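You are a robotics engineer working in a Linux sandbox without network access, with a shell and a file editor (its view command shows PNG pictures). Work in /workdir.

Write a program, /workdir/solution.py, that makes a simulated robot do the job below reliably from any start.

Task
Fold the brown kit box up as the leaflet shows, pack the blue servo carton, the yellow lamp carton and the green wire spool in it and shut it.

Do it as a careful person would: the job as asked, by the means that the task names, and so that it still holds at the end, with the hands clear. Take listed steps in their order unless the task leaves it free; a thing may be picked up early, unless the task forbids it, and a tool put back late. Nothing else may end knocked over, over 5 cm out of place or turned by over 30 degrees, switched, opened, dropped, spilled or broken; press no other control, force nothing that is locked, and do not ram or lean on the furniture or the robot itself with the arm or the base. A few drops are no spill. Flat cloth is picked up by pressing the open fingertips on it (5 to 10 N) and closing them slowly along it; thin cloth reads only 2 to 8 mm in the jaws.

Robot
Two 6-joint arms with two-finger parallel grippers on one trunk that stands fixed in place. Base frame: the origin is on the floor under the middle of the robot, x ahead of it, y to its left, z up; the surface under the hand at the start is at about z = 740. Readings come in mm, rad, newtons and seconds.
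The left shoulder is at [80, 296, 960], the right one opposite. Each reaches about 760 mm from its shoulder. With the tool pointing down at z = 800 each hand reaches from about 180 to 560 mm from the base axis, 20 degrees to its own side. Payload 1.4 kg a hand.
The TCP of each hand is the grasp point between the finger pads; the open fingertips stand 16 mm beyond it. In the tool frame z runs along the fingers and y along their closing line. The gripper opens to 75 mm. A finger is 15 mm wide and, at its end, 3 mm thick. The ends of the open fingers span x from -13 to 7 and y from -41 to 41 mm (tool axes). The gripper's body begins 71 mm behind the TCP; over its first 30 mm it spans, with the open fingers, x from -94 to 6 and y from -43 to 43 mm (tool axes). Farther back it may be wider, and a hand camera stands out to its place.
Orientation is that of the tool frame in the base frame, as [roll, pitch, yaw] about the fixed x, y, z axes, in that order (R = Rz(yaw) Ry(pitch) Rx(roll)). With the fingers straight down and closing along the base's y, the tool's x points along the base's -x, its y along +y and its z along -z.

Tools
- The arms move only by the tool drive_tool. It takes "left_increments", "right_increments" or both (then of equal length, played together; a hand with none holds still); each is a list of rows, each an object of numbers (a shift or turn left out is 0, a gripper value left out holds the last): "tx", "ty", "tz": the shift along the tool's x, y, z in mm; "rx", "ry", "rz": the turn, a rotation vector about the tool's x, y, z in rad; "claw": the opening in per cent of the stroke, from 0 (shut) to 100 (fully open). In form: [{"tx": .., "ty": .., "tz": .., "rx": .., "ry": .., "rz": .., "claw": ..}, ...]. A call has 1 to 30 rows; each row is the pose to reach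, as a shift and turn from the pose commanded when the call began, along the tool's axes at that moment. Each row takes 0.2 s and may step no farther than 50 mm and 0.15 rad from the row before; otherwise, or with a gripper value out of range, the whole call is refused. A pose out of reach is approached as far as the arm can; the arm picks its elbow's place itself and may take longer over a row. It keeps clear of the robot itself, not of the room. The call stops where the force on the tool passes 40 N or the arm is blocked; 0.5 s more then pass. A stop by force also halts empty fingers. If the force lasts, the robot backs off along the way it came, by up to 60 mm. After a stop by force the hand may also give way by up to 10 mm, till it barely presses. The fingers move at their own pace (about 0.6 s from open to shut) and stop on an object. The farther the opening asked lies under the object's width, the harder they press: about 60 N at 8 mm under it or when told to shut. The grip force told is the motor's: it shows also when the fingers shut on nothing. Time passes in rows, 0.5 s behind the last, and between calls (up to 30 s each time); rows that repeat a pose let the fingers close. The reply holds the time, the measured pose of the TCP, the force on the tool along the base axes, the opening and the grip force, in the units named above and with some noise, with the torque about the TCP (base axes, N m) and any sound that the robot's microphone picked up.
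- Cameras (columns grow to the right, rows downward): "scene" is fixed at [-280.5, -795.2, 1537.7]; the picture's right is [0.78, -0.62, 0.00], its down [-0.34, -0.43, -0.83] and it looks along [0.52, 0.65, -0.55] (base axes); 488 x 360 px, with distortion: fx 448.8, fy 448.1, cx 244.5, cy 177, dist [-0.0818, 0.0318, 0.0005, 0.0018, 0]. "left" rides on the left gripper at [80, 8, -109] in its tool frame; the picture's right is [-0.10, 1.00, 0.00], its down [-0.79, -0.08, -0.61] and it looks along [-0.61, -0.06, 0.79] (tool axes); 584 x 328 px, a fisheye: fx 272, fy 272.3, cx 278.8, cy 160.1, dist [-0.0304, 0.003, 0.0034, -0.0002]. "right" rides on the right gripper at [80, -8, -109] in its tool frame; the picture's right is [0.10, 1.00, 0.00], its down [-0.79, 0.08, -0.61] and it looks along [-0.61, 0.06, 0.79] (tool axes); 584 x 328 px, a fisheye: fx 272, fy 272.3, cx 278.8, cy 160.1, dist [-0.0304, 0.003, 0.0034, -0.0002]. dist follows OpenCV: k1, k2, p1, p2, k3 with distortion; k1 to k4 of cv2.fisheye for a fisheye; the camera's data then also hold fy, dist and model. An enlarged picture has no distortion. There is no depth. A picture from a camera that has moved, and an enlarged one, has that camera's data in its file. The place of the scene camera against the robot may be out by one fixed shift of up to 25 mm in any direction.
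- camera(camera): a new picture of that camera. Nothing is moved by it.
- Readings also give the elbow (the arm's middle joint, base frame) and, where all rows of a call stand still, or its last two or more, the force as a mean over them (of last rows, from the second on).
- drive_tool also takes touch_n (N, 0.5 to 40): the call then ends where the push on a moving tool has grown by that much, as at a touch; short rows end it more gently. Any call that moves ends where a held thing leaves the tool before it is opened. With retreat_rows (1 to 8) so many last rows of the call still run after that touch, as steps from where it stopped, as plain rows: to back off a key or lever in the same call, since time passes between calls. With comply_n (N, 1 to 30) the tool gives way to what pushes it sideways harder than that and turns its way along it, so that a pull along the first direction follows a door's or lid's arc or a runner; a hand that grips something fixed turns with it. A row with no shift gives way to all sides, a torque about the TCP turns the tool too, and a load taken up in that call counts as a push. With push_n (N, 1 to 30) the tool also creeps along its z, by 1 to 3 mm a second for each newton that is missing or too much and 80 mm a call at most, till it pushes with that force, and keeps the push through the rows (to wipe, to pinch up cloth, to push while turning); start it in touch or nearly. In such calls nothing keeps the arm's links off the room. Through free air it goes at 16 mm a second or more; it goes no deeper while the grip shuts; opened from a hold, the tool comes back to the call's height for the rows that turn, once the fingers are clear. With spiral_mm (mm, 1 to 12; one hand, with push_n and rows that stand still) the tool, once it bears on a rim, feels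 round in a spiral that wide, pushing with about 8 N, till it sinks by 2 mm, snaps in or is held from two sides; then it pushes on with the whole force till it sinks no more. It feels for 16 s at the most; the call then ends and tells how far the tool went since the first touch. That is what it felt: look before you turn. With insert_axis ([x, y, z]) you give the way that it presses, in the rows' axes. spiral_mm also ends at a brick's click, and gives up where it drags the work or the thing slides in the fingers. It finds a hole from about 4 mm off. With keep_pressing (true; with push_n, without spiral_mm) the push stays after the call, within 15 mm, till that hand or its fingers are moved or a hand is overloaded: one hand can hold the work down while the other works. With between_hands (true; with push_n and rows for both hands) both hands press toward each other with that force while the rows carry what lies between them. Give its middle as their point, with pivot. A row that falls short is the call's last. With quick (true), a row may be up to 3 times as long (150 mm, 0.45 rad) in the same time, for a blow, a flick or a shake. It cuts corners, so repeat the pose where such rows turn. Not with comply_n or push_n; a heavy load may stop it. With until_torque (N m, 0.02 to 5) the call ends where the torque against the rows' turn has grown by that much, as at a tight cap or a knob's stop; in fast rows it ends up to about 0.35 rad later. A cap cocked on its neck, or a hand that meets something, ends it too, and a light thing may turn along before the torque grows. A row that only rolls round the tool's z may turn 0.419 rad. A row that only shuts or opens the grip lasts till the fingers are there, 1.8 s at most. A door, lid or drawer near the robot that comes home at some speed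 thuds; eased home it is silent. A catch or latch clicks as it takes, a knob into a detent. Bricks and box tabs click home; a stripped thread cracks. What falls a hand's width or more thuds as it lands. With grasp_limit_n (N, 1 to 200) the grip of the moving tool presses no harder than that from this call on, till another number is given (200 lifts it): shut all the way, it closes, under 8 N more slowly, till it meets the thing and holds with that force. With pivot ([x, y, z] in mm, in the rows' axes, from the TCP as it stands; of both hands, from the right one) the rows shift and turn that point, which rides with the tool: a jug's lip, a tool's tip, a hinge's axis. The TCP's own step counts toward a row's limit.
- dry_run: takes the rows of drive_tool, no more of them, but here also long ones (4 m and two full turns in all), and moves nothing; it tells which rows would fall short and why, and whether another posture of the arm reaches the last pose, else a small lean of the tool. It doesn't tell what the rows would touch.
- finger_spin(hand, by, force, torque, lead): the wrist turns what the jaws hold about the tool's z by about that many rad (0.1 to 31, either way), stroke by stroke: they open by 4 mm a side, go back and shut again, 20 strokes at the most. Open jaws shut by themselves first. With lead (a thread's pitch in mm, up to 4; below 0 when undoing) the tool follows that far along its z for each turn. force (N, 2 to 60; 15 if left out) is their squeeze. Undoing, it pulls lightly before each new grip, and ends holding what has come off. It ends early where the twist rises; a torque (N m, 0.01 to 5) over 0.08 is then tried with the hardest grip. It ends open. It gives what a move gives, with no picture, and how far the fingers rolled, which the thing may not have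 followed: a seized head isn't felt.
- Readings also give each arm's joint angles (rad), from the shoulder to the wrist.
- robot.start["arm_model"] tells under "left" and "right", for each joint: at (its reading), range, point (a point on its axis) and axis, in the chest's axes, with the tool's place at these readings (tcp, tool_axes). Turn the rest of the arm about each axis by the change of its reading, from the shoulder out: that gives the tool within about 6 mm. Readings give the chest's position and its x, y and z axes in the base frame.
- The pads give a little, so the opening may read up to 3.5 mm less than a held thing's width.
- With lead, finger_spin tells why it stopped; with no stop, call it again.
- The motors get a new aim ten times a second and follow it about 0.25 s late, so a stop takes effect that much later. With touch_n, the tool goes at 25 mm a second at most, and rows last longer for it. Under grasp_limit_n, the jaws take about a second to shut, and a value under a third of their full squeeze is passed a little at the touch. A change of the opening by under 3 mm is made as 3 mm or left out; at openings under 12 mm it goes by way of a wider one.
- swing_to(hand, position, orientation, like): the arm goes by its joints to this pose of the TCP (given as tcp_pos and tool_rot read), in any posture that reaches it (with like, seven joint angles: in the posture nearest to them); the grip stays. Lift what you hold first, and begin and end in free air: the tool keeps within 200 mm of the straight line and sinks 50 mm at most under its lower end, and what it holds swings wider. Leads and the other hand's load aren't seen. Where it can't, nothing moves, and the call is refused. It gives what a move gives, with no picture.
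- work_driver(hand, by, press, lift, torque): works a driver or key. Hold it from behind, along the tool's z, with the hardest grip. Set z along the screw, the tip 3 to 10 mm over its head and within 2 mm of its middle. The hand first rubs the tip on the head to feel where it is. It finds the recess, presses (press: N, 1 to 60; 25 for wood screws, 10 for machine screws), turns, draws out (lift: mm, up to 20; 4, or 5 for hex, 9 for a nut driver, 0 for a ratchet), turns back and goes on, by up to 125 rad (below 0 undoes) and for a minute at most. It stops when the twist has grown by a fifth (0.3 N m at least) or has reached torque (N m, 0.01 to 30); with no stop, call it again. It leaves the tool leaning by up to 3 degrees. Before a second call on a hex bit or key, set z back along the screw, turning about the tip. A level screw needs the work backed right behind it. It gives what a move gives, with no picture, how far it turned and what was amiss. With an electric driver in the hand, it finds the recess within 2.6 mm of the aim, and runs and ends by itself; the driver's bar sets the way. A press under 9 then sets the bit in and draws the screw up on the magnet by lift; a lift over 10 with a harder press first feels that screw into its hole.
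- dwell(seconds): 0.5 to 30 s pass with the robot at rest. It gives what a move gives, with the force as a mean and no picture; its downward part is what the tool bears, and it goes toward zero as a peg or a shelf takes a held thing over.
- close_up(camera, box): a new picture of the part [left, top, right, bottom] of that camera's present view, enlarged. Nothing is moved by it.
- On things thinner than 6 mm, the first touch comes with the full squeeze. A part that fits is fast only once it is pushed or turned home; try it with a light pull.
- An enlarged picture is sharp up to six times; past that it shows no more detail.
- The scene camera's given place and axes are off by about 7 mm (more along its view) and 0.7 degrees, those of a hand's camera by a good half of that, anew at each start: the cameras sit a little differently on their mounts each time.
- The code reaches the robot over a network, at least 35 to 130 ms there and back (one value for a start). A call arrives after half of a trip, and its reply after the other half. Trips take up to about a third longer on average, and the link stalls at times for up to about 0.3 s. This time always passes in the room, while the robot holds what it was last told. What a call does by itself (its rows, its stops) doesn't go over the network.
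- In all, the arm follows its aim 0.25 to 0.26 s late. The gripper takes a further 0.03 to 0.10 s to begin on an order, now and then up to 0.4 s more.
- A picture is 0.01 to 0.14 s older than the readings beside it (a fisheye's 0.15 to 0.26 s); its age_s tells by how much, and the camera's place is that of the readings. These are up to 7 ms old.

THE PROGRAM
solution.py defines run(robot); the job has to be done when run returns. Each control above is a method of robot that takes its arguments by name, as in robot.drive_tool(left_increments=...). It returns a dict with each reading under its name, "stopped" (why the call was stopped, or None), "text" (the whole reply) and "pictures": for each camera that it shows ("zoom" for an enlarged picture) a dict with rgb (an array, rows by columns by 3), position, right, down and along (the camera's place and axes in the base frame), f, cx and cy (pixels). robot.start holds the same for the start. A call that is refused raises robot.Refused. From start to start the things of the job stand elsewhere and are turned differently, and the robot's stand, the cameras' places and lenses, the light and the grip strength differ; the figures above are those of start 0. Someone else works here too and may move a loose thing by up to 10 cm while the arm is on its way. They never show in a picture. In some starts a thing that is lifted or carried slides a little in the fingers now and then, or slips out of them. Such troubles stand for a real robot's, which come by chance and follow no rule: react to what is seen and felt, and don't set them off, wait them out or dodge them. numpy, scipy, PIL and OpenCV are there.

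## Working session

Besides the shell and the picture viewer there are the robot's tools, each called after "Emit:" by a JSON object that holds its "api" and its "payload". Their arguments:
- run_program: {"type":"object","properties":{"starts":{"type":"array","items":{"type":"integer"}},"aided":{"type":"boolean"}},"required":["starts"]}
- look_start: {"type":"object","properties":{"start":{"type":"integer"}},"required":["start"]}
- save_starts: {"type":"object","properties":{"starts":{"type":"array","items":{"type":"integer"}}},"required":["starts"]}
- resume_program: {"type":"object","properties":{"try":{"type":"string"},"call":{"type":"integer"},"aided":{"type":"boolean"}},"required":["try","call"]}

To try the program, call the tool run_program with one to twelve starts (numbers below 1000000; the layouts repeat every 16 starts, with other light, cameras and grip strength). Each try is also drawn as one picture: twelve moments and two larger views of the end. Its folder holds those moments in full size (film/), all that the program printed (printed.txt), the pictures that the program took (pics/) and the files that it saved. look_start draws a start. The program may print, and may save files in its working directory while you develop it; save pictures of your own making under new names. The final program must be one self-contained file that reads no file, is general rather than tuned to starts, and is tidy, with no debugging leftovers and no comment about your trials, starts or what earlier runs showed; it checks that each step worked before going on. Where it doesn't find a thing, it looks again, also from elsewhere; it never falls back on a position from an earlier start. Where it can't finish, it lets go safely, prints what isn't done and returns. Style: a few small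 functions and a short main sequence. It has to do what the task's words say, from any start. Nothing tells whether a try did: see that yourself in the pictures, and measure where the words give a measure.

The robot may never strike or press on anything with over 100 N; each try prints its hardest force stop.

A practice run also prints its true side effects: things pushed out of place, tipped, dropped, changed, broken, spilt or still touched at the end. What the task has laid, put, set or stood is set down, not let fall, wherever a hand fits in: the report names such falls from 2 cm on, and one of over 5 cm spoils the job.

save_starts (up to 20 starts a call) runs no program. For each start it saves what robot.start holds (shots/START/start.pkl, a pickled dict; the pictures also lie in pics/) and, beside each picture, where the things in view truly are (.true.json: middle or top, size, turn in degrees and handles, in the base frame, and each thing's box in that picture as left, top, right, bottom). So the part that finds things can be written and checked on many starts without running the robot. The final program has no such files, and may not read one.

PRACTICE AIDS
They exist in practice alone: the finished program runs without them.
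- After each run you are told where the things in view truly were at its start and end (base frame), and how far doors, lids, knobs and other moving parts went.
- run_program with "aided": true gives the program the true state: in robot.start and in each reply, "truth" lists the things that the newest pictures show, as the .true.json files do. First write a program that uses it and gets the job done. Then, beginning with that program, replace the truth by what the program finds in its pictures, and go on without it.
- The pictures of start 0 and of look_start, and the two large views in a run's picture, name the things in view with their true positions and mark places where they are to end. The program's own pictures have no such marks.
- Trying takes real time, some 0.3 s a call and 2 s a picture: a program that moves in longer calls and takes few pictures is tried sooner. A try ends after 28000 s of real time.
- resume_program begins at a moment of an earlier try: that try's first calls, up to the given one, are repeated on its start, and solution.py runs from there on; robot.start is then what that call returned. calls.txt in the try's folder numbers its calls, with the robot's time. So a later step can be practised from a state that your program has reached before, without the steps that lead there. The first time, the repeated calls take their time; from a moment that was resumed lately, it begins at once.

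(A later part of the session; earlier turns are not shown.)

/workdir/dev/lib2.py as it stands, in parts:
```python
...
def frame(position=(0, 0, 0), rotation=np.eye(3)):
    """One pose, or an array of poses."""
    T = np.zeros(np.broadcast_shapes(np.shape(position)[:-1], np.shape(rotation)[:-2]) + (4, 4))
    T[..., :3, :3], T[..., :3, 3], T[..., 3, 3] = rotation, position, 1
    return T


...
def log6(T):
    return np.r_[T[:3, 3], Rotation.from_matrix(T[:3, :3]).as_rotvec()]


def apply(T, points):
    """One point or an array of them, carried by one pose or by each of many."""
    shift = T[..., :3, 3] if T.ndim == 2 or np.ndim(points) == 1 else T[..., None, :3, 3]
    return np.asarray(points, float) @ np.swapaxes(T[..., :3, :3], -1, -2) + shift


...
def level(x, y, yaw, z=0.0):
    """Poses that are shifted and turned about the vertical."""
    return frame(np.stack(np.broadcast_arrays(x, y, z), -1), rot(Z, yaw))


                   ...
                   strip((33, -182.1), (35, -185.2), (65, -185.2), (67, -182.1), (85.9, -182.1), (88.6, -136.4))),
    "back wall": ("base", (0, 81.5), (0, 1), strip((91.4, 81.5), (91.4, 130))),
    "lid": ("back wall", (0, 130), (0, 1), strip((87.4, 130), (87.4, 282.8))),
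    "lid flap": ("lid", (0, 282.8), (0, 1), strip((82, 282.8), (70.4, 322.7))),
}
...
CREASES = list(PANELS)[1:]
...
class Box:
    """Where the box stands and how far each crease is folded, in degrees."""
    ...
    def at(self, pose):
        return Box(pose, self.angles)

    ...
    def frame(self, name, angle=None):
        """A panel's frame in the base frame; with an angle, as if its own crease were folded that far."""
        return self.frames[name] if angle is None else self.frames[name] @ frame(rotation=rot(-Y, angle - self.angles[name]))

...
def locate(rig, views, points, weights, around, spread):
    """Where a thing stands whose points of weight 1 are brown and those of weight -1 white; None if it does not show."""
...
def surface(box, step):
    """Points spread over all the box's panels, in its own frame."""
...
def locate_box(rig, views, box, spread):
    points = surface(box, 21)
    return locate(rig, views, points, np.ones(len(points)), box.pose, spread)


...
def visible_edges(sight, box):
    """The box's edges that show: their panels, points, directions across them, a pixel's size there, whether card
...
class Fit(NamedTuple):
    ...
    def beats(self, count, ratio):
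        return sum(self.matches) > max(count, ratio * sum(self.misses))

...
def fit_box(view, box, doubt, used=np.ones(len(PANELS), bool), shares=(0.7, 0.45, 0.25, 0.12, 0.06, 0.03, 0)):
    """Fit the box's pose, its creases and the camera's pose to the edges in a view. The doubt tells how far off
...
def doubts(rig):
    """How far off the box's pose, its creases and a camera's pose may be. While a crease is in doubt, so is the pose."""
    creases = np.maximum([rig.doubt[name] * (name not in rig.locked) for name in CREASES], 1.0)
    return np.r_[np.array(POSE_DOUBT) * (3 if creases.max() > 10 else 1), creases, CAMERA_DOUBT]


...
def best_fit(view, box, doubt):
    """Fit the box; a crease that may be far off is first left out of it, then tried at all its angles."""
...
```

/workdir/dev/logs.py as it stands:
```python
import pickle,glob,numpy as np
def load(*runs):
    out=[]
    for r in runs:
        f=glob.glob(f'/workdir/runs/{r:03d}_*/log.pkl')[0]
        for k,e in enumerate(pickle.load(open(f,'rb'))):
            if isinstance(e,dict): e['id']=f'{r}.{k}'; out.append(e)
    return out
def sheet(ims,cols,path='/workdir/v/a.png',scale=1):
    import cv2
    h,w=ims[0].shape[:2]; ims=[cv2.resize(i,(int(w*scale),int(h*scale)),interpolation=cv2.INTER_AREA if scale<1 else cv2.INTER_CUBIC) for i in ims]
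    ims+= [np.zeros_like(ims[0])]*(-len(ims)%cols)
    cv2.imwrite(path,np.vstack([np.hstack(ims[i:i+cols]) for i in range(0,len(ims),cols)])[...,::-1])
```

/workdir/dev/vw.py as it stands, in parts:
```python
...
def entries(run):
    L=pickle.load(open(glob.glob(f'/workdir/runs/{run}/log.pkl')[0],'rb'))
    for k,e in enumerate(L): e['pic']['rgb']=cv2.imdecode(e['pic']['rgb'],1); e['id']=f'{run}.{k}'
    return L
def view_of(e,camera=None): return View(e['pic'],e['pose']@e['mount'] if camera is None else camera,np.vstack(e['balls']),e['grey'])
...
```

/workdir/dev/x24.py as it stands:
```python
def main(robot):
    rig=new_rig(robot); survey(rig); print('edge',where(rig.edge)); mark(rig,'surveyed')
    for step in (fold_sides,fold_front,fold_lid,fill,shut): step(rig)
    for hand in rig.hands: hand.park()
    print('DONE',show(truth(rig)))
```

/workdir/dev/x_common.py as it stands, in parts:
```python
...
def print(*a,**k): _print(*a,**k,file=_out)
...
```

```bash
cd /workdir/dev; cat > t81.py <<'EOF'
from vw import *
import time
from types import SimpleNamespace as NS
rng=np.random.default_rng(0)
def locate2(rig,view,box,spread):
    _,points,across,size,on_card,_=visible_edges(view,box)
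    rim=apply(inv(box.pose),np.vstack([(points+s*5*across)[~on_card][::2] for s in (-1,1)]))
    inner=surface(box,21)
    return locate(rig,[view],np.vstack([inner,rim]),np.r_[np.ones(len(inner)),np.repeat((1.,-1.),len(rim)//2)],box.pose,spread)
def mo2(rig,view,box,slack=1):
    fit = best_fit(view, box, np.r_[slack * doubts(rig)[:3], doubts(rig)[3:]])
    for enough, spread in ((4, (120, 120, 40)), (1, (200, 200, 120))):
        pose = None if fit.beats(40, enough) else locate2(rig, view, box, spread)
        moved = fit if pose is None else best_fit(view, box.at(pose), np.r_[9, 9, 3, doubts(rig)[3:]])
        fit = moved if moved.beats(40, 1.5) and moved.merit > fit.merit + 15 else fit
    return fit
def mo3(rig,view,box,slack=1):
    fit = best_fit(view, box, np.r_[slack * doubts(rig)[:3], doubts(rig)[3:]])
    for enough, spread in ((4, (120, 120, 40)), (2, (40, 40, 15)), (1, (200, 200, 120))):
        pose = None if fit.beats(40, enough) else locate_box(rig, [view], box, spread)
        if pose is not None:
            tries=[box.at(pose@level(*d)) for d in [np.zeros(3),*rig.random.normal(0,(12,12,5),(8,3))]]
            pose=max((fit_box(view,b,np.r_[9,9,3,doubts(rig)[3:].clip(max=4)]) for b in tries),key=lambda f:f.merit).box.pose
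        moved = fit if pose is None else best_fit(view, box.at(pose), np.r_[3, 3, 1, doubts(rig)[3:]])
        fit = moved if moved.beats(40, 1.5) and moved.merit > fit.merit + 15 else fit
    return fit
F={'old':make_out,'rim':mo2,'multi':mo3}
def trial(e,box,ref,doubt=4):
    out=[]
    for k,f in F.items():
        rig=NS(random=np.random.default_rng(1),doubt=dict.fromkeys(CREASES,doubt),locked={},box=box); t=time.process_time()
        fit=f(rig,view_of(e),box); d=log6(inv(ref)@fit.box.pose); ok=norm(d[:2])<9 and abs(d[5])<.05
        out.append((ok and fit.good,fit.good and not ok,time.process_time()-t))
    return out
if sys.argv[1]=='a':
    L=entries('075_start25'); R=[]
    for k in [*range(140,152),156,157,158,159]:
        e=L[k]; ref=e['true'][0]@level(0,0,0); ref=frame((0,-4,0))@ref
        box=Box(e['prior'][0],e['prior'][1]|{'back wall':46,'lid':24,'lid flap':62}); r=trial(e,box,ref,8); R.append(r); print(k,[(int(a),int(b)) for a,b,_ in r],flush=True)
    print(np.mean(R,0).tolist())
else:
    R=[]
    for run in ('075_start19','075_start12','075_start21'):
        L=[e for e in entries(run) if e['fit']]
        for e in L[5::9]:
            s=rng.choice((15,45)); box=Box(e['fit'][0]@level(*rng.normal(0,(s,s,7))),e['fit'][1]); r=trial(e,box,e['fit'][0]); R.append(r); print(e['id'],s,[(int(a),int(b)) for a,b,_ in r],flush=True)
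    print(np.round(np.mean(R,0),2).tolist())
EOF
export OMP_NUM_THREADS=1; (timeout 280 python3 t81.py a > s1.txt 2>&1 & timeout 280 python3 t81.py b > s2.txt 2>&1; wait; cat s1.txt s2.txt)
```

```text
140 [(0, 0), (0, 0), (0, 0)]
141 [(0, 0), (0, 0), (0, 0)]
142 [(0, 0), (1, 0), (0, 0)]
143 [(0, 0), (0, 0), (0, 0)]
144 [(0, 0), (0, 0), (1, 0)]
145 [(0, 0), (0, 0), (0, 0)]
146 [(0, 0), (1, 0), (1, 0)]
147 [(0, 0), (0, 0), (0, 0)]
148 [(0, 0), (0, 0), (0, 0)]
149 [(0, 0), (0, 0), (1, 0)]
150 [(0, 0), (1, 0), (0, 0)]
151 [(0, 0), (1, 0), (1, 0)]
156 [(0, 0), (1, 0), (0, 0)]
157 [(0, 0), (1, 0), (1, 0)]
158 [(0, 0), (0, 0), (1, 0)]
159 [(1, 0), (1, 0), (1, 0)]
[[0.0625, 0.0, 1.2770262186249992], [0.4375, 0.0, 1.6522682860625004], [0.4375, 0.0, 3.058886185124999]]
075_start19.19 45 [(1, 0), (1, 0), (1, 0)]
075_start19.28 45 [(1, 0), (1, 0), (1, 0)]
075_start19.37 45 [(1, 0), (1, 0), (1, 0)]
075_start19.46 45 [(1, 0), (1, 0), (1, 0)]
075_start19.55 45 [(0, 0), (1, 0), (0, 0)]
075_start19.64 45 [(1, 0), (1, 0), (1, 0)]
075_start19.73 15 [(0, 0), (1, 0), (1, 0)]
075_start19.82 15 [(1, 0), (1, 0), (1, 0)]
075_start19.91 15 [(1, 0), (1, 0), (1, 0)]
075_start19.100 45 [(0, 1), (1, 0), (0, 1)]
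075_start19.109 15 [(1, 0), (1, 0), (1, 0)]
075_start19.118 15 [(1, 0), (1, 0), (1, 0)]
075_start19.139 45 [(0, 0), (0, 0), (0, 0)]
075_start12.19 45 [(1, 0), (1, 0), (1, 0)]
075_start12.28 15 [(1, 0), (1, 0), (1, 0)]
075_start12.37 45 [(1, 0), (1, 0), (1, 0)]
075_start12.46 45 [(1, 0), (1, 0), (1, 0)]
075_start12.55 15 [(1, 0), (1, 0), (1, 0)]
075_start12.64 45 [(1, 0), (1, 0), (1, 0)]
075_start12.73 45 [(1, 0), (1, 0), (1, 0)]
075_start12.82 45 [(0, 0), (1, 0), (1, 0)]
075_start12.91 45 [(1, 0), (1, 0), (1, 0)]
075_start12.100 15 [(1, 0), (1, 0), (1, 0)]
075_start12.109 15 [(0, 0), (1, 0), (1, 0)]
075_start12.118 45 [(1, 0), (1, 0), (1, 0)]
075_start12.127 45 [(1, 0), (1, 0), (1, 0)]
075_start12.148 15 [(1, 0), (1, 0), (1, 0)]
075_start21.19 45 [(1, 0), (1, 0), (1, 0)]
075_start21.28 15 [(1, 0), (1, 0), (1, 0)]
075_start21.49 15 [(1, 0), (1, 0), (1, 0)]
075_start21.58 15 [(1, 0), (1, 0), (1, 0)]
075_start21.67 45 [(1, 0), (1, 0), (1, 0)]
075_start21.76 15 [(1, 0), (1, 0), (1, 0)]
075_start21.85 45 [(1, 0), (1, 0), (1, 0)]
075_start21.94 15 [(1, 0), (1, 0), (1, 0)]
075_start21.103 15 [(1, 0), (1, 0), (1, 0)]
075_start21.112 15 [(1, 0), (1, 0), (1, 0)]
075_start21.121 15 [(0, 1), (0, 1), (0, 1)]
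075_start21.142 15 [(0, 0), (0, 0), (0, 0)]
[[0.79, 0.05, 0.59], [0.92, 0.03, 0.54], [0.87, 0.05, 1.2]]
```

```bash
cd /workdir/dev; wc -l p*.py x_common.py x24.py; cat mk.sh; cat p1_geom.py p2_cam.py
```

```text
   194 p1_geom.py
   107 p2_cam.py
    78 p3_box.py
   258 p4_hand.py
   353 p5_see.py
   193 p5_survey.py
   534 p6_fold.py
   109 p7_lid.py
   214 p8_pack.py
   126 p9_main.py
    86 x_common.py
     5 x24.py
  2257 total
#!/bin/sh
cd /workdir/dev; cat p1_geom.py p2_cam.py p3_box.py p4_hand.py p5_see.py p5_survey.py p6_fold.py p7_lid.py p8_pack.py p9_main.py > lib2.py; cat lib2.py x_common.py $1 > ../solution.py; python3 -m py_compile ../solution.py
import re
from copy import copy
from functools import cached_property
from typing import Callable, NamedTuple

import cv2
import numpy as np
from numpy.linalg import inv, norm
from scipy.ndimage import map_coordinates, minimum_filter1d
from scipy.sparse.csgraph import dijkstra
from scipy.spatial import KDTree
from scipy.spatial.transform import Rotation

TABLE_Z = 740.0
X, Y, Z = np.eye(3)
CROSS = np.swapaxes(np.cross(np.eye(3)[:, None], np.eye(3)), 1, 2)


# ---------------------------------------------------------------- rigid frames

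def frame(position=(0, 0, 0), rotation=np.eye(3)):
    """One pose, or an array of poses."""
    T = np.zeros(np.broadcast_shapes(np.shape(position)[:-1], np.shape(rotation)[:-2]) + (4, 4))
    T[..., :3, :3], T[..., :3, 3], T[..., 3, 3] = rotation, position, 1
    return T


def rot(axis, degrees):
    angle = np.radians(degrees)[..., None, None]
    K = (CROSS @ unit(axis)[..., None, :, None])[..., 0]
    return np.eye(3) + np.sin(angle) * K + (1 - np.cos(angle)) * K @ K


def unit(v):
    return np.asarray(v, float) / (norm(v, axis=-1, keepdims=True) + 1e-12)


def dot(a, b):
    return (a * b).sum(-1)


def exp6(v):
    return frame(v[:3], Rotation.from_rotvec(v[3:6]).as_matrix())


def log6(T):
    return np.r_[T[:3, 3], Rotation.from_matrix(T[:3, :3]).as_rotvec()]


def apply(T, points):
    """One point or an array of them, carried by one pose or by each of many."""
    shift = T[..., :3, 3] if T.ndim == 2 or np.ndim(points) == 1 else T[..., None, :3, 3]
    return np.asarray(points, float) @ np.swapaxes(T[..., :3, :3], -1, -2) + shift


def grid(*values):
    """All combinations, as one array for each list of values."""
    return [a.ravel() for a in np.meshgrid(*values, indexing="ij")]


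def level(x, y, yaw, z=0.0):
    """Poses that are shifted and turned about the vertical."""
    return frame(np.stack(np.broadcast_arrays(x, y, z), -1), rot(Z, yaw))


def yaw_of(T):
    return np.degrees(np.arctan2(T[..., 1, 0], T[..., 0, 0]))


class Block(NamedTuple):
    """A cuboid: its frame, and two opposite corners in it."""
    pose: np.ndarray
    low: tuple
    high: tuple


def distances(blocks, points):
    """From points (..., 3) to each of the blocks."""
    poses, low, high = map(np.array, zip(*blocks))
    T = inv(poses)
    local = (points @ T[:, :3, :3].reshape(-1, 3).T).reshape(*points.shape[:-1], len(T), 3) + T[:, :3, 3]
    outside = local - np.clip(local, low, high)
    return np.sqrt(np.einsum("...k,...k", outside, outside))


# ---------------------------------------------------------------- kinematics

class Chain:
    """Forward and inverse kinematics of one arm, from the robot's own arm model."""

    JOINTS = [0, 1, 3, 4, 5, 6]
    FINGER_BALLS, UPPER_BALLS = 10, 3
    MASSES = (0.0, 1.5, 1.0, 0.5, 0.4, 0.7)

    def __init__(self, start, side):
        model = start["arm_model"][side]
        chest = frame(start["chest position"], np.transpose(start["chest axes"]))
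        self.at = np.array(model["at"])[self.JOINTS]
        self.low, self.high = np.array(model["range"])[self.JOINTS].T
        self.points = apply(chest, model["point"])[self.JOINTS]
        self.axes = unit(model["axis"])[self.JOINTS] @ chest[:3, :3].T
        self.tool = chest @ frame(model["tcp"], Rotation.from_matrix(np.transpose(model["tool_axes"])).as_matrix())
        self.sign, self.offsets, self.stand = np.sign(self.axes[0, 2]), np.zeros(6), np.eye(4)
        tool, p, _ = self.joints(np.array([0, 0, 0, 0, np.pi / 2, 0]))
        self.base = p[0, :2]
        self.shoulder = np.array([p[1, 0] - p[0, 0], p[1, 2]])
        self.upper, self.lower, self.link = norm(p[2] - p[1]), norm(p[3] - p[2]), p[4, 2] - p[3, 2]
        self.bend = np.arctan2(p[3, 0] - p[2, 0], p[3, 2] - p[2, 2])
        self.wrist = apply(inv(tool), p[3] + self.link * Z)

    def correct(self, offsets, shift, lean):
        """Give the joints offsets and the stand a lean, such that the tool lies by this shift from where it read at the start."""
        self.offsets, self.stand = offsets, np.eye(4)
        self.stand = frame(self.tool[:3, 3] + shift, rot(Y, lean)) @ frame(-self.pose(self.at)[:3, 3])

    def joints(self, q):
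        """Tool pose, and a point on each joint's axis with the axis' direction, for joint angles (..., 6)."""
        turns = rot(self.axes, np.degrees(q + self.offsets - self.at))
        T = frame(self.points - (turns @ self.points[..., None])[..., 0], turns)
        for k in range(6):
            T[..., k, :, :] = (T[..., k - 1, :, :] if k else self.stand) @ T[..., k, :, :]
        points, axes = ((T[..., :3, :3] @ v[..., None])[..., 0] for v in (self.points, self.axes))
        return T[..., 5, :, :] @ self.tool, points + T[..., :3, 3], axes

    def pose(self, q):
        return self.joints(q)[0]

    def sweep(self, start, end):
        """Tool poses from one set of joint angles to another, a row apart."""
        rate = [self.jacobian(start + k * (end - start)) @ (end - start) for k in (0, 0.5, 1)]
        count = int(max(max(norm(v[:3]) / 35, norm(v[3:]) / 0.112) for v in rate)) + 1
        return self.pose(np.linspace(start, end, count + 1)[1:])

    def jacobian(self, q):
        T, points, axes = self.joints(q)
        return np.c_[np.cross(axes, T[:3, 3] - points), axes].T

    def gravity(self, q):
        """Rough torque of the links' weight on each joint, in N m."""
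        T, points, axes = self.joints(q)
        ends = np.vstack([points[1:], apply(T, (-44, 0, -60))])
        moments = np.cross((points + ends)[None] / 2 - points[:, None], -Z) * np.array(self.MASSES)[:, None]
        return 0.0098 * np.triu(np.einsum("jmk,jk->jm", moments, axes)).sum(1)

    def solve(self, T):
        """Joint angles for tool poses (..., 4, 4) and the room left to the nearest limit, in rad."""
        T = inv(self.stand) @ T
        w = apply(T, self.wrist)
        heading = np.arctan2(w[..., 1] - self.base[1], w[..., 0] - self.base[0])
        c, s = np.cos(heading), np.sin(heading)
        x, z = (np.stack([c * T[..., 0, k] + s * T[..., 1, k], c * T[..., 1, k] - s * T[..., 0, k], T[..., 2, k]], -1)
                for k in (0, 2))
        pitch = np.arctan2(z[..., 0], z[..., 2]) % (2 * np.pi)
        x0 = np.stack([np.cos(pitch), 0 * pitch, -np.sin(pitch)], -1)
        roll = np.arctan2((x * np.cross(z, x0)).sum(-1), (x * x0).sum(-1))
        r = norm(w[..., :2] - self.base, axis=-1) - self.shoulder[0] - self.link * np.sin(pitch)
        h = w[..., 2] - self.shoulder[1] - self.link * np.cos(pitch)
        cosine = (r * r + h * h - self.upper ** 2 - self.lower ** 2) / (2 * self.upper * self.lower)
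        knee = np.arccos(np.clip(cosine, -1, 1))
        lift = np.arctan2(r, h) - np.arctan2(self.lower * np.sin(knee), self.upper + self.lower * np.cos(knee))
        elbow = knee - self.bend
        q = np.stack([self.sign * heading, lift, elbow, pitch - lift - elbow,
                      np.pi / 2 - self.sign * np.arcsin(np.clip(z[..., 1], -1, 1)), self.sign * roll], -1) - self.offsets
        room = np.minimum(q - self.low, self.high - q).min(-1)
        return q, np.minimum(room, np.where(cosine < 1, (knee - 0.25) / 2, 0.875 - cosine))

    def balls(self, T, opening):
        """Balls (x, y, z, radius) that cover the hand, the wrist and the forearm at tool poses (..., 4, 4)."""
        half = opening / 2
        finger = np.array([(-1, half + 1.5, 11, 6), (-6, half + 3, -3, 11), (-8, half + 6, -25, 15), (-20, half + 4, -13, 9), (-28, half + 7, -33, 13)])
        body = [*[(x, y, -57, 17) for x in (-9, -33, -57, -80) for y in (-half - 14, half + 14)],
                *[(x, y, -78, 20) for x in (-12, -44, -79) for y in (-30, 30)], (-80, 0, -102, 18),
                *[(-44, 0, z, 32) for z in (-105, -140, -175)],
                *[(x, 0, -124, 13) for x in (5, 30, 55)], (90, -8 * self.sign, -122, 36)]
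        hand = np.vstack([finger, finger * (1, -1, 1, 1), body])
        q = self.solve(T)[0] + self.offsets
        heading, lift, pitch = self.sign * q[..., :1], q[..., 1:2], q[..., 1:4].sum(-1, keepdims=True)
        out = np.cos(heading) * X + np.sin(heading) * Y
        link, across = np.sin(pitch) * out + np.cos(pitch) * Z, np.sin(pitch) * Z - np.cos(pitch) * out
        wrist = apply(inv(self.stand), apply(T, self.wrist))
        knuckle = wrist - self.link * link
        shoulder = np.r_[self.base, self.shoulder[1]] + self.shoulder[0] * out
        elbow = shoulder + self.upper * (np.sin(lift) * out + np.cos(lift) * Z)
        arm = [wrist + 70 * across, knuckle + 25 * link + 55 * across, *np.linspace(knuckle, elbow, 6), *np.linspace(elbow, shoulder, 6)[1:4]]
        centres = np.concatenate([apply(T, hand[:, :3]), apply(self.stand, np.stack(arm, -2))], -2)
        radii = np.r_[hand[:, 3], 42, 35, [47] * 9]
        return np.concatenate([centres, np.broadcast_to(radii[:, None], centres.shape[:-1] + (1,))], -1)


def gap(a, b):
    """Least distance between two sets of balls."""
    p, q = a[..., :3], np.swapaxes(b[..., :3], -1, -2)
    squares = (p * p).sum(-1, keepdims=True) + (q * q).sum(-2, keepdims=True) - 2 * p @ q
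    return (np.sqrt(abs(squares)) - a[..., :, None, 3] - b[..., None, :, 3]).min((-1, -2))


# ---------------------------------------------------------------- pictures

def camera_pose(picture):
    axes = np.transpose([picture["right"], picture["down"], picture["along"]])
    return frame(picture["position"], Rotation.from_matrix(axes).as_matrix())


def project(picture, points):
    """Pixels of points given in the camera's frame."""
    x, y, z = np.moveaxis(points, -1, 0)
    model, k = picture.get("model"), picture.get("dist")
    if model == "fisheye":
        r = np.hypot(x, y) + 1e-9
        t = np.arctan2(r, z)
        scale = np.where(t < 1.5, t * np.polyval([*k[::-1], 1], t * t), 50.0) / r
        a, b = x * scale, y * scale
    else:
        a, b = x / np.maximum(z, 1e-3), y / np.maximum(z, 1e-3)
        if model == "radial":
            r2 = np.minimum(a * a + b * b, 1.0)
            g = 1 + r2 * (k[0] + r2 * (k[1] + r2 * k[4]))
            a, b = (a * g + 2 * k[2] * a * b + k[3] * (r2 + 2 * a * a),
                    b * g + k[2] * (r2 + 2 * b * b) + 2 * k[3] * a * b)
    return np.stack([picture["f"] * a + picture["cx"], picture.get("fy", picture["f"]) * b + picture["cy"]], -1)


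def sample(image, pixels):
    return map_coordinates(image, [pixels[..., 1], pixels[..., 0]], order=1, mode="nearest")


def inside_picture(picture, pixels, margin=2):
    height, width = picture["rgb"].shape[:2]
    return ((pixels >= margin) & (pixels <= (width - 1 - margin, height - 1 - margin))).all(-1)


def edge_normals(picture, points, along, outward):
    """Pixels of edge points (camera's frame) and the edges' outward normals in the picture."""
    pixels = project(picture, points)
    tangent = unit(project(picture, points + 0.3 * along) - pixels)
    normal = tangent[:, ::-1] * (-1, 1)
    side = ((project(picture, points + 0.3 * outward) - pixels) * normal).sum(1)
    return pixels, normal * np.where(side < 0, -1, 1)[:, None]


def steepest_fall(image, pixels, normal, reach):
    """Where the image falls most steeply along each normal, and by how much."""
    steps = np.arange(-reach - 1.5, reach + 1.51, 0.5)
    line = pixels[:, None] + steps[:, None] * normal[:, None]
    across = normal[:, None, ::-1] * (-1, 1)
    profile = sum(sample(image, line + k * across) for k in (-1, 0, 1)) / 3
    fall = profile[:, :-4] - profile[:, 4:]
    best = np.argmax(fall[:, 1:-1], 1) + 1
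    a, b, c = (fall[np.arange(len(best)), best + k] for k in (-1, 0, 1))
    shift = steps[best + 2] + 0.5 * np.clip(0.5 * (a - c) / np.minimum(a - 2 * b + c, -1e-6), -1, 1)
    return pixels + shift[:, None] * normal, b


def robust_fit(residual, x, spread, scale, rounds=4, noise=None):
    """Gauss-Newton with outliers weighed down; x is counted in units of its spread, with a prior at zero."""
    for _ in range(rounds):
        r = residual(x * spread)
        J = np.transpose([(residual((x + 0.01 * e) * spread) - r) / 0.01 for e in np.eye(len(x))])
        w = 1 / ((noise or scale) * (1 + (r / scale) ** 2)) ** 2
        H = J.T @ (w[:, None] * J) + np.eye(len(x))
        x = x - np.linalg.solve(H, J.T @ (w * r) + x)
    return x, H


# ---------------------------------------------------------------- the fingers in their own camera

TIP_Z, FINGER_EDGE_X = 16.0, 6.2
FINGER_SLOPE = ((-35, -25, -15, -5, 5, 14), (-45.0, -37.85, -31.35, -24.95, -18.2, -9.8))
FINGER_THICKNESS = ((-45, -32, -20, -9, -2, 5, 14), (20.3, 14.9, 9.8, 6.0, 4.9, 3.65, 2.05))


def finger_outline(opening):
    """Points of both fingers' silhouettes in the tool frame, with the directions along and out of them."""
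    half, rows = opening / 2 + 0.95, []
    for z in np.arange(13, -35, -1.5):
        x, next_x = np.interp([z, z - 1], *FINGER_SLOPE)
        rows.append([(x, half, z), (next_x - x, 0, -1), -Y])
    for z in np.arange(13, -45, -1.5):
        y, next_y = np.interp([z, z - 1], *FINGER_THICKNESS)
        rows.append([(FINGER_EDGE_X, half + y, z), (0, next_y - y, -1), Y])
    rows += [[(FINGER_EDGE_X - 0.4, half + y, TIP_Z - 0.4), Y, X + Z] for y in (1.0, 1.2, 1.4, 1.6)]
    return np.swapaxes(np.vstack([rows, np.array(rows) * (1, -1, 1)]), 0, 1)


def fit_mount(picture, mount, opening):
    """The hand camera's pose in the tool frame, from the fingers' outline; and the share of it that fits."""
    points, along, outward = finger_outline(opening)
    dark = -picture["rgb"].mean(-1)
    zoom = picture["f"] / 272
    spread, x = np.array([4, 4, 4, 0.006, 0.006, 0.006]), np.zeros(6)
    for reach in zoom * np.array([20, 13, 8, 5, 3, 2, 1.5]):
        T = inv(mount @ exp6(x * spread))
        pixels, normal = edge_normals(picture, apply(T, points), along @ T[:3, :3].T, outward @ T[:3, :3].T)
        edges, fall = steepest_fall(dark, pixels, normal, reach)
        seen = (fall > 8) & inside_picture(picture, edges)

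        def residual(v):
            return ((project(picture, apply(inv(mount @ exp6(v)), points)) - edges) * normal).sum(1)[seen]

        x, _ = robust_fit(residual, x, spread, max(0.4 * zoom, reach / 5))
    return mount @ exp6(x * spread), np.sum(abs(residual(x * spread)) < 0.6 * zoom) / len(points)
```

```bash
cd /workdir/dev; cat p3_box.py p4_hand.py
```

```text
# ---------------------------------------------------------------- the box

CARD = 3.0


def strip(*half):
    """A panel that is symmetric about the blank's long axis, from its right half."""
    return [*half, *[(-x, y) for x, y in half[::-1]]]


# Name: parent, a point on the crease, the way from the crease into the flat panel, outline. The box frame lies
# under the middle of the base, with x toward the right side and y toward the lid.
PANELS = {
    "base": (None, (0, 0), (1, 0), strip((91.5, -81.5), (91.5, 81.5))),
    "front wall": ("base", (0, -81.5), (0, -1), strip((92.2, -129.5), (92.2, -81.5))),
    "wall top": ("front wall", (0, -129.5), (0, -1), strip((88.6, -136.4), (89, -129.5))),
    "inner wall": ("wall top", (0, -136.4), (0, -1),
                   strip((33, -182.1), (35, -185.2), (65, -185.2), (67, -182.1), (85.9, -182.1), (88.6, -136.4))),
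    "back wall": ("base", (0, 81.5), (0, 1), strip((91.4, 81.5), (91.4, 130))),
    "lid": ("back wall", (0, 130), (0, 1), strip((87.4, 130), (87.4, 282.8))),
    "lid flap": ("lid", (0, 282.8), (0, 1), strip((82, 282.8), (70.4, 322.7))),
}
for word, s in (("right", 1), ("left", -1)):
    for name, parent, crease, way, outline in (
            ("side", "base", (91.5, 0), (1, 0), [(91.5, -78.4), (139.5, -78.4), (139.5, 78.4), (91.5, 78.4)]),
            ("front ear", word + " side", (116, -78.4), (0, -1),
             [(95.1, -137.8), (127.6, -137.8), (137.6, -117.7), (137.6, -78.4), (95.1, -78.4)]),
            ("back ear", word + " side", (116, 78.4), (0, 1),
             [(94.8, 78.4), (137.5, 78.4), (137.5, 114.1), (127.4, 134.2), (94.8, 134.2)]),
            ("lid wing", "lid", (87.4, 220), (1, 0), [(87.4, 136.1), (95.3, 138.5), (103.7, 144.2), (112.4, 154.4), (120.4, 167.4),
                                                      (126.8, 180.8), (126.8, 260.8), (87.4, 276.2)])):
        PANELS[f"{word} {name}"] = (parent, (s * crease[0], crease[1]), (s * way[0], way[1]), [(s * x, y) for x, y in outline[::s]])


def crease_frame(name):
    """A panel's frame in the flat blank: x from its crease into it, y along the crease, z out of its inner face."""
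    _, point, way, _ = PANELS[name]
    return frame((*point, CARD / 2), np.c_[(*way, 0), np.cross(Z, (*way, 0)), Z])


CREASES = list(PANELS)[1:]
JOINTS = {name: (inv(crease_frame(parent)) if parent else np.eye(4)) @ crease_frame(name) for name, (parent, *_) in PANELS.items()}
OUTLINES = {name: apply(inv(crease_frame(name)), [(x, y, CARD / 2) for x, y in PANELS[name][3]]) for name in PANELS}
BOUNDS = {name: (points.min(0) - CARD / 2 * Z, points.max(0) + CARD / 2 * Z) for name, points in OUTLINES.items()}


class Box:
    """Where the box stands and how far each crease is folded, in degrees."""

    def __init__(self, pose, angles=None):
        self.pose, self.angles = pose, {**dict.fromkeys(PANELS, 0.0), **(angles or {})}

    def folded(self, angles):
        return Box(self.pose, {**self.angles, **angles})

    def at(self, pose):
        return Box(pose, self.angles)

    def changed(self, change):
        """The box shifted along its x and y, turned, and with each crease folded further."""
        return Box(self.pose @ level(*change[:3]),
                   {name: self.angles[name] + more for name, more in zip(CREASES, change[3:])})

    @cached_property
    def frames(self):
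        frames, turns = {None: self.pose}, frame(rotation=rot(-Y, [self.angles[name] for name in PANELS]))
        for (name, (parent, *_)), turn in zip(PANELS.items(), turns):
            frames[name] = frames[parent] @ JOINTS[name] @ turn
        return {name: frames[name] for name in PANELS}

    def frame(self, name, angle=None):
        """A panel's frame in the base frame; with an angle, as if its own crease were folded that far."""
        return self.frames[name] if angle is None else self.frames[name] @ frame(rotation=rot(-Y, angle - self.angles[name]))

    def blocks(self):
        return {name: Block(pose, *BOUNDS[name]) for name, pose in self.frames.items()}


# ---------------------------------------------------------------- the hands

FURNITURE = {"table": Block(np.eye(4), (-2000, -2000, 0), (2000, 2000, TABLE_Z)),
             "shelf": Block(np.eye(4), (-200, -445, 805), (192, 445, 885)),
             "trunk": Block(np.eye(4), (-200, -110, 0), (80, 110, 2000)),
             "left post": Block(np.eye(4), (10, 250, 885), (115, 350, 1000)),
             "right post": Block(np.eye(4), (10, -350, 885), (115, -250, 1000))}


class Trouble(Exception):
    """A move did not work, or cannot be done as things stand."""


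class Stage(NamedTuple):
    """A moment in a hand's work: the box's state, the tool's pose or a choice of poses, its opening and its push."""
    box: Box
    pose: np.ndarray
    width: float = 0
    force: np.ndarray = np.zeros(3)


class Work(NamedTuple):
    """A choice of paths for a hand: their stages for a given box, what the fingers may touch, and each path's cost."""
    stages_for: Callable
    touched: list
    cost: np.ndarray

    def path(self, box, n):
        return [stage._replace(pose=stage.pose[n]) for stage in self.stages_for(box)]


def linger(rows, count):
    return rows + rows[-1:] * count


class Hand:
    """One arm. Poses are true poses in the base frame; the readings' errors are calibrated out."""

    STIFFNESS = np.array([80.0, 80.0, 80.0, 10.0, 10.0, 10.0])
    FLEX = np.array([0, 0.0005, 0.002, 0.008, 0.008, 0])
    FRICTION = np.array([0.003, 0.006, 0.004, 0.003, 0.003, 0.004])
    MOST_YIELD = 0.29

    def __init__(self, rig, side):
        start = rig.robot.start
        self.rig, self.side, self.nominal, self.chain = rig, side, Chain(start, side), Chain(start, side)
        self.lead, self.load = np.zeros((2, 6))
        self.command = self.reading()
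        self.goal, self.width, self.unsure = self.pose(), self.opening(), True
        self.mount = inv(self.reading()) @ camera_pose(start["pictures"][side])
        self.lens = start["pictures"][side]
        self.grey = table_grey(self.lens["rgb"])

    @property
    def other(self):
        return self.rig.hands[self.side == "left"]

    def pointing(self, position, tilt, roll):
        """The pose in which the fingers point down and, by the tilt, away from the arm's base."""
        away = np.asarray(position)[..., :2] - self.chain.base
        heading = np.degrees(np.arctan2(away[..., 1], away[..., 0]))
        return frame(position, rot(Z, heading) @ rot(Y, 180 - tilt) @ rot(Z, roll))

    def reading(self):
        rotation = Rotation.from_euler("xyz", self.rig.reply[self.side + "_tool_rot"])
        return frame(self.rig.reply[self.side + "_tcp_pos"], rotation.as_matrix())

    def opening(self):
        return self.rig.reply[self.side + "_gripper_width"]

    def balls(self, pose=None):
        return self.chain.balls(self.goal if pose is None else pose, self.width)

    def torque(self):
        """What the joints press with, from how far they trail their command."""
        lag = self.nominal.solve(self.command)[0] - self.nominal.solve(self.reading())[0]
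        return self.STIFFNESS * (lag - np.clip(lag, -0.008, 0.008))

    def pose(self, reading=None):
        """The true pose now, or for an earlier reading in free air."""
        reading, torque = (self.reading(), self.torque()) if reading is None else (reading, 0)
        q = self.nominal.solve(reading)[0]
        return self.chain.pose(q + self.FLEX * (self.chain.gravity(q) - torque)) @ inv(self.nominal.pose(q)) @ reading

    def command_for(self, pose):
        q = self.chain.solve(pose)[0]
        aim = q - self.FLEX * (self.chain.gravity(q) - self.load) + self.lead + self.load / self.STIFFNESS
        return self.nominal.pose(aim) @ inv(self.chain.pose(q)) @ pose

    def plan(self, pose, width=None, force=(0, 0, 0), point=(0, 0, TIP_Z), step=20.0):
        """Commands and openings that lead to a pose in which the tool's point presses with a force.

        Each joint is led by what its friction holds it back, and by what it yields under the force."""
        width = self.width if width is None else width
        q, end = self.chain.solve(self.goal)[0], self.chain.solve(pose)[0]
        J = self.chain.jacobian(end)
        load = J.T @ np.r_[force, np.cross(pose[:3, :3] @ point, force)] / 1000
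        load /= max(1, norm(J[3:] @ (load / self.STIFFNESS)) / self.MOST_YIELD)
        d, give = log6(inv(self.goal) @ pose), J @ ((load - self.load) / self.STIFFNESS)
        count = int(max((norm(d[:3]) + norm(give[:3])) / step, (norm(d[3:]) + norm(give[3:])) / min(0.125, step * 0.008),
                        abs(width - self.width) / 40)) + 1
        start, rows = (self.goal, self.load, self.width), []
        for k in np.arange(1, count + 1) / count:
            self.goal = start[0] @ exp6(d * k)
            self.load, self.width = start[1] + k * (load - start[1]), start[2] + k * (width - start[2])
            last, q = q, self.chain.solve(self.goal)[0]
            self.lead = np.clip(self.lead + 2 * (q - last), -self.FRICTION, self.FRICTION)
            rows.append((self.command_for(self.goal), self.width))
        return rows

    def followed(self):
        """Whether the last call ran as commanded; if not, the hand takes its bearings from where it is."""
        stopped, complaints = self.rig.reply["stopped"], re.findall(self.side + " hand out of reach.*", self.rig.reply["text"])
        short = max(map(float, re.findall(r"short by ([\d.]+) mm", " ".join(complaints))), default=0)
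        self.unsure |= bool(stopped or complaints)
        if stopped:
            self.command, self.load = self.reading(), np.zeros(6)
            self.goal = self.pose()
        elif short > 15:
            self.goal = self.pose()
            self.command = self.command_for(self.goal)
        return not stopped and short <= 15

    def increments(self, rows):
        steps = [[*log6(inv(self.command) @ command), np.clip(width / 0.75, 0, 100)] for command, width in rows]
        self.command = rows[-1][0]
        return {self.side + "_increments": [dict(zip(("tx", "ty", "tz", "rx", "ry", "rz", "claw"), map(float, s))) for s in steps]}

    def drive(self, rows, grip=200, others=()):
        """Play the rows, along with those of the other hand; False where the robot stopped them."""
        count = max(len(rows), len(others))
        jobs = [(hand, own + own[-1:] * (count - len(own))) for hand, own in ((self, rows), (self.other, others)) if own]
        for k in range(0, count, 30):
            call = {key: value for hand, own in jobs for key, value in hand.increments(own[k:k + 30]).items()}
            self.rig.ask("drive_tool", **call, grasp_limit_n=grip)
            if not all([hand.followed() for hand in self.rig.hands]):
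                return False
        return True

    def shortfall(self, point):
        """The force that would take the tool's point the rest of the way to its goal."""
        J = self.chain.jacobian(self.chain.solve(self.goal)[0])
        J = J[:3] + np.cross(J[3:].T, self.goal[:3, :3] @ point).T
        return np.linalg.solve(J / self.STIFFNESS @ J.T / 1000, apply(self.goal, point) - apply(self.pose(), point))

    def move(self, *poses, grip=200, **how):
        return self.drive([row for pose in poses for row in self.plan(pose, **how)], grip)

    def swing(self, pose):
        """Go through free air by the joints; this also makes the commanded pose known."""
        self.goal, (self.lead, self.load) = pose, np.zeros((2, 6))
        self.command = self.command_for(pose)
        self.rig.ask("swing_to", hand=self.side, position=self.command[:3, 3].tolist(),
                     orientation=Rotation.from_matrix(self.command[:3, :3]).as_euler("xyz").tolist())
        self.unsure = False

    def clearance(self, poses, width, box, touched=()):
        """Least distance to the box and the other things; the fingers may touch the named ones."""
        balls, blocks = self.chain.balls(poses, width)[..., :-Chain.UPPER_BALLS, :], {**box.blocks(), **self.rig.things}
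        near = distances(blocks.values(), balls[..., :3])
        near[..., :Chain.FINGER_BALLS, [name in touched for name in blocks]] = np.inf
        return (near.min(-1) - balls[..., 3]).min(-1)

    def shortlist(self, stages, touched, cost, least=-np.inf, margin=6):
        """The paths through the stages that this arm can follow, best first, and their ease: 1 is easy, 0 is at a limit.

        Their ease less their cost is above the least."""
        q, room = self.chain.solve(np.stack([stage.pose for stage in stages], 1))
        ease = np.minimum(np.minimum(room / 0.3, (2.55 - q[..., 2]) / 0.4).min(-1), 1)
        ease[abs(np.diff(q, axis=1)).max((1, 2)) > 2] = 0
        order = np.argsort(cost - ease + self.rig.random.uniform(0, 0.1, len(ease)))
        floor = np.maximum(0, least + cost)
        order, found = order[(ease > floor)[order]], np.zeros(0, int)
        while len(order) and len(found) < 150:
            some, order = order[:200], order[200:]
            for box, poses, width, force in stages:
                if not len(some):
                    break
                ease[some] = np.minimum(ease[some], self.clearance(poses[some], width, box, touched) / margin)
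                backed = self.rig.inland(apply(poses[some], (width / 2 * Y, -width / 2 * Y))).max(-1) > 45
                some = some[(ease > floor)[some] & (backed | (force[2] > -8))]
            found = np.r_[found, some]
        found = found[np.argsort((cost - ease)[found])]
        return found, ease[found]

    def route(self, pose, width):
        """Poses along a way by the joints that keeps clear of everything; two bends in it are tried here and there."""
        start, end = self.chain.solve(self.goal)[0], self.chain.solve(pose)[0]
        avoid, random = self.other.balls(), self.rig.random
        bends, best = np.linspace(start, end, 5)[[1, 3]], (np.inf, None)
        for trial in range(300):
            tried = bends + (trial > 0) * random.normal(0, random.choice((0.05, 0.15, 0.35)), (2, 6)) * random.permutation((trial % 2, 1))[:, None]
            stops = [start, *np.clip(tried, self.chain.low + 0.08, self.chain.high - 0.08), end]
            T = np.concatenate([[self.goal], *map(self.chain.sweep, stops, stops[1:])])
            free = np.minimum(self.clearance(T, width, self.rig.box), gap(self.chain.balls(T, width), avoid) - 20)
            steps = np.arange(len(T))
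            lack = np.minimum(25, np.minimum(free[0] + 2 * steps, free[-1] + 2 * steps[::-1]) - 4) - free
            if lack.clip(0).sum() + len(T) / 2 < best[0]:
                bends, best = tried, (lack.clip(0).sum() + len(T) / 2, lack.max(), [*T[1:-1], pose])
            if best[1] <= 0:
                break
        return best[2] if best[1] < 15 else None

    def travel(self, pose, width=None, first=False):
        """Go to a pose by a free way. An idle other hand makes room for that, unless this one has to go first."""
        for step in (37, 37, 20, 10):
            width = self.width if width is None else width
            way = self.route(pose, width)
            if way is None and not first and not self.other.load.any():
                self.other.park(True)
            elif way and self.move(*way, width=width, step=step):
                if norm(self.pose()[:3, 3] - pose[:3, 3]) > 9: print('  ASTRAY', self.side, log6(inv(self.pose()) @ pose) * [1, 1, 1, 57, 57, 57], self.unsure)
                return self.swing(pose) if self.unsure or norm(self.pose()[:3, 3] - pose[:3, 3]) > 15 else None
        raise Trouble(f"no free way for the {self.side} hand")

    def park(self, first=False):
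        homes = self.pointing(np.array([(250, 400, 1000), (250, 320, 1010), (270, 240, 1020)]) * (1, -self.chain.sign, 1), 0, 0)
        home = homes[self.clearance(homes, 75, self.rig.box).clip(max=35).argmax()]
        if norm(log6(inv(self.goal) @ home)) > 1:
            self.travel(home, first=first)

    def let_go(self):
        """If the hand is low enough to be at something, open it a little and draw it back along its fingers."""
        self.width = self.opening()
        if self.goal[2, 3] < TABLE_Z + 170:
            self.drive(linger(self.plan(self.goal, min(self.width + 20, 75)), 2))
            self.move(frame(25 * Z) @ self.goal @ frame(-65 * Z))

    def sight(self, pose):
        return Sight(self.lens, pose @ self.mount, np.vstack([self.balls(pose), self.other.balls()]))

    def view(self):
        self.rig.ask("dwell", seconds=0.5)
        picture, pose = self.rig.robot.camera(camera=self.side)["pictures"][self.side], self.pose()
        return View(picture, pose @ self.mount, np.vstack([self.balls(pose), self.other.balls()]), self.grey)


class Rig:
    """The robot, its last readings, and what is known of the box, the table and the things on it."""

    def __init__(self, robot):
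        self.robot, self.reply, self.random = robot, robot.start, np.random.default_rng(0)
        self.box, self.doubt, self.locked = Box(np.eye(4)), dict.fromkeys(CREASES, 0.0), {}
        self.things, self.edge, self.clicks, self.packed = dict(FURNITURE), np.eye(4), 0, {}
        self.hands = [Hand(self, "left"), Hand(self, "right")]

    def ask(self, control, **arguments):
        try:
            self.reply = getattr(self.robot, control)(**arguments)
        except self.robot.Refused as refusal:
            raise Trouble(refusal) from refusal
        self.clicks += self.reply["text"].count("click")

    def inland(self, points):
        """How far beyond the table's near edge the points lie."""
        return apply(inv(self.edge), points)[..., 0]
```

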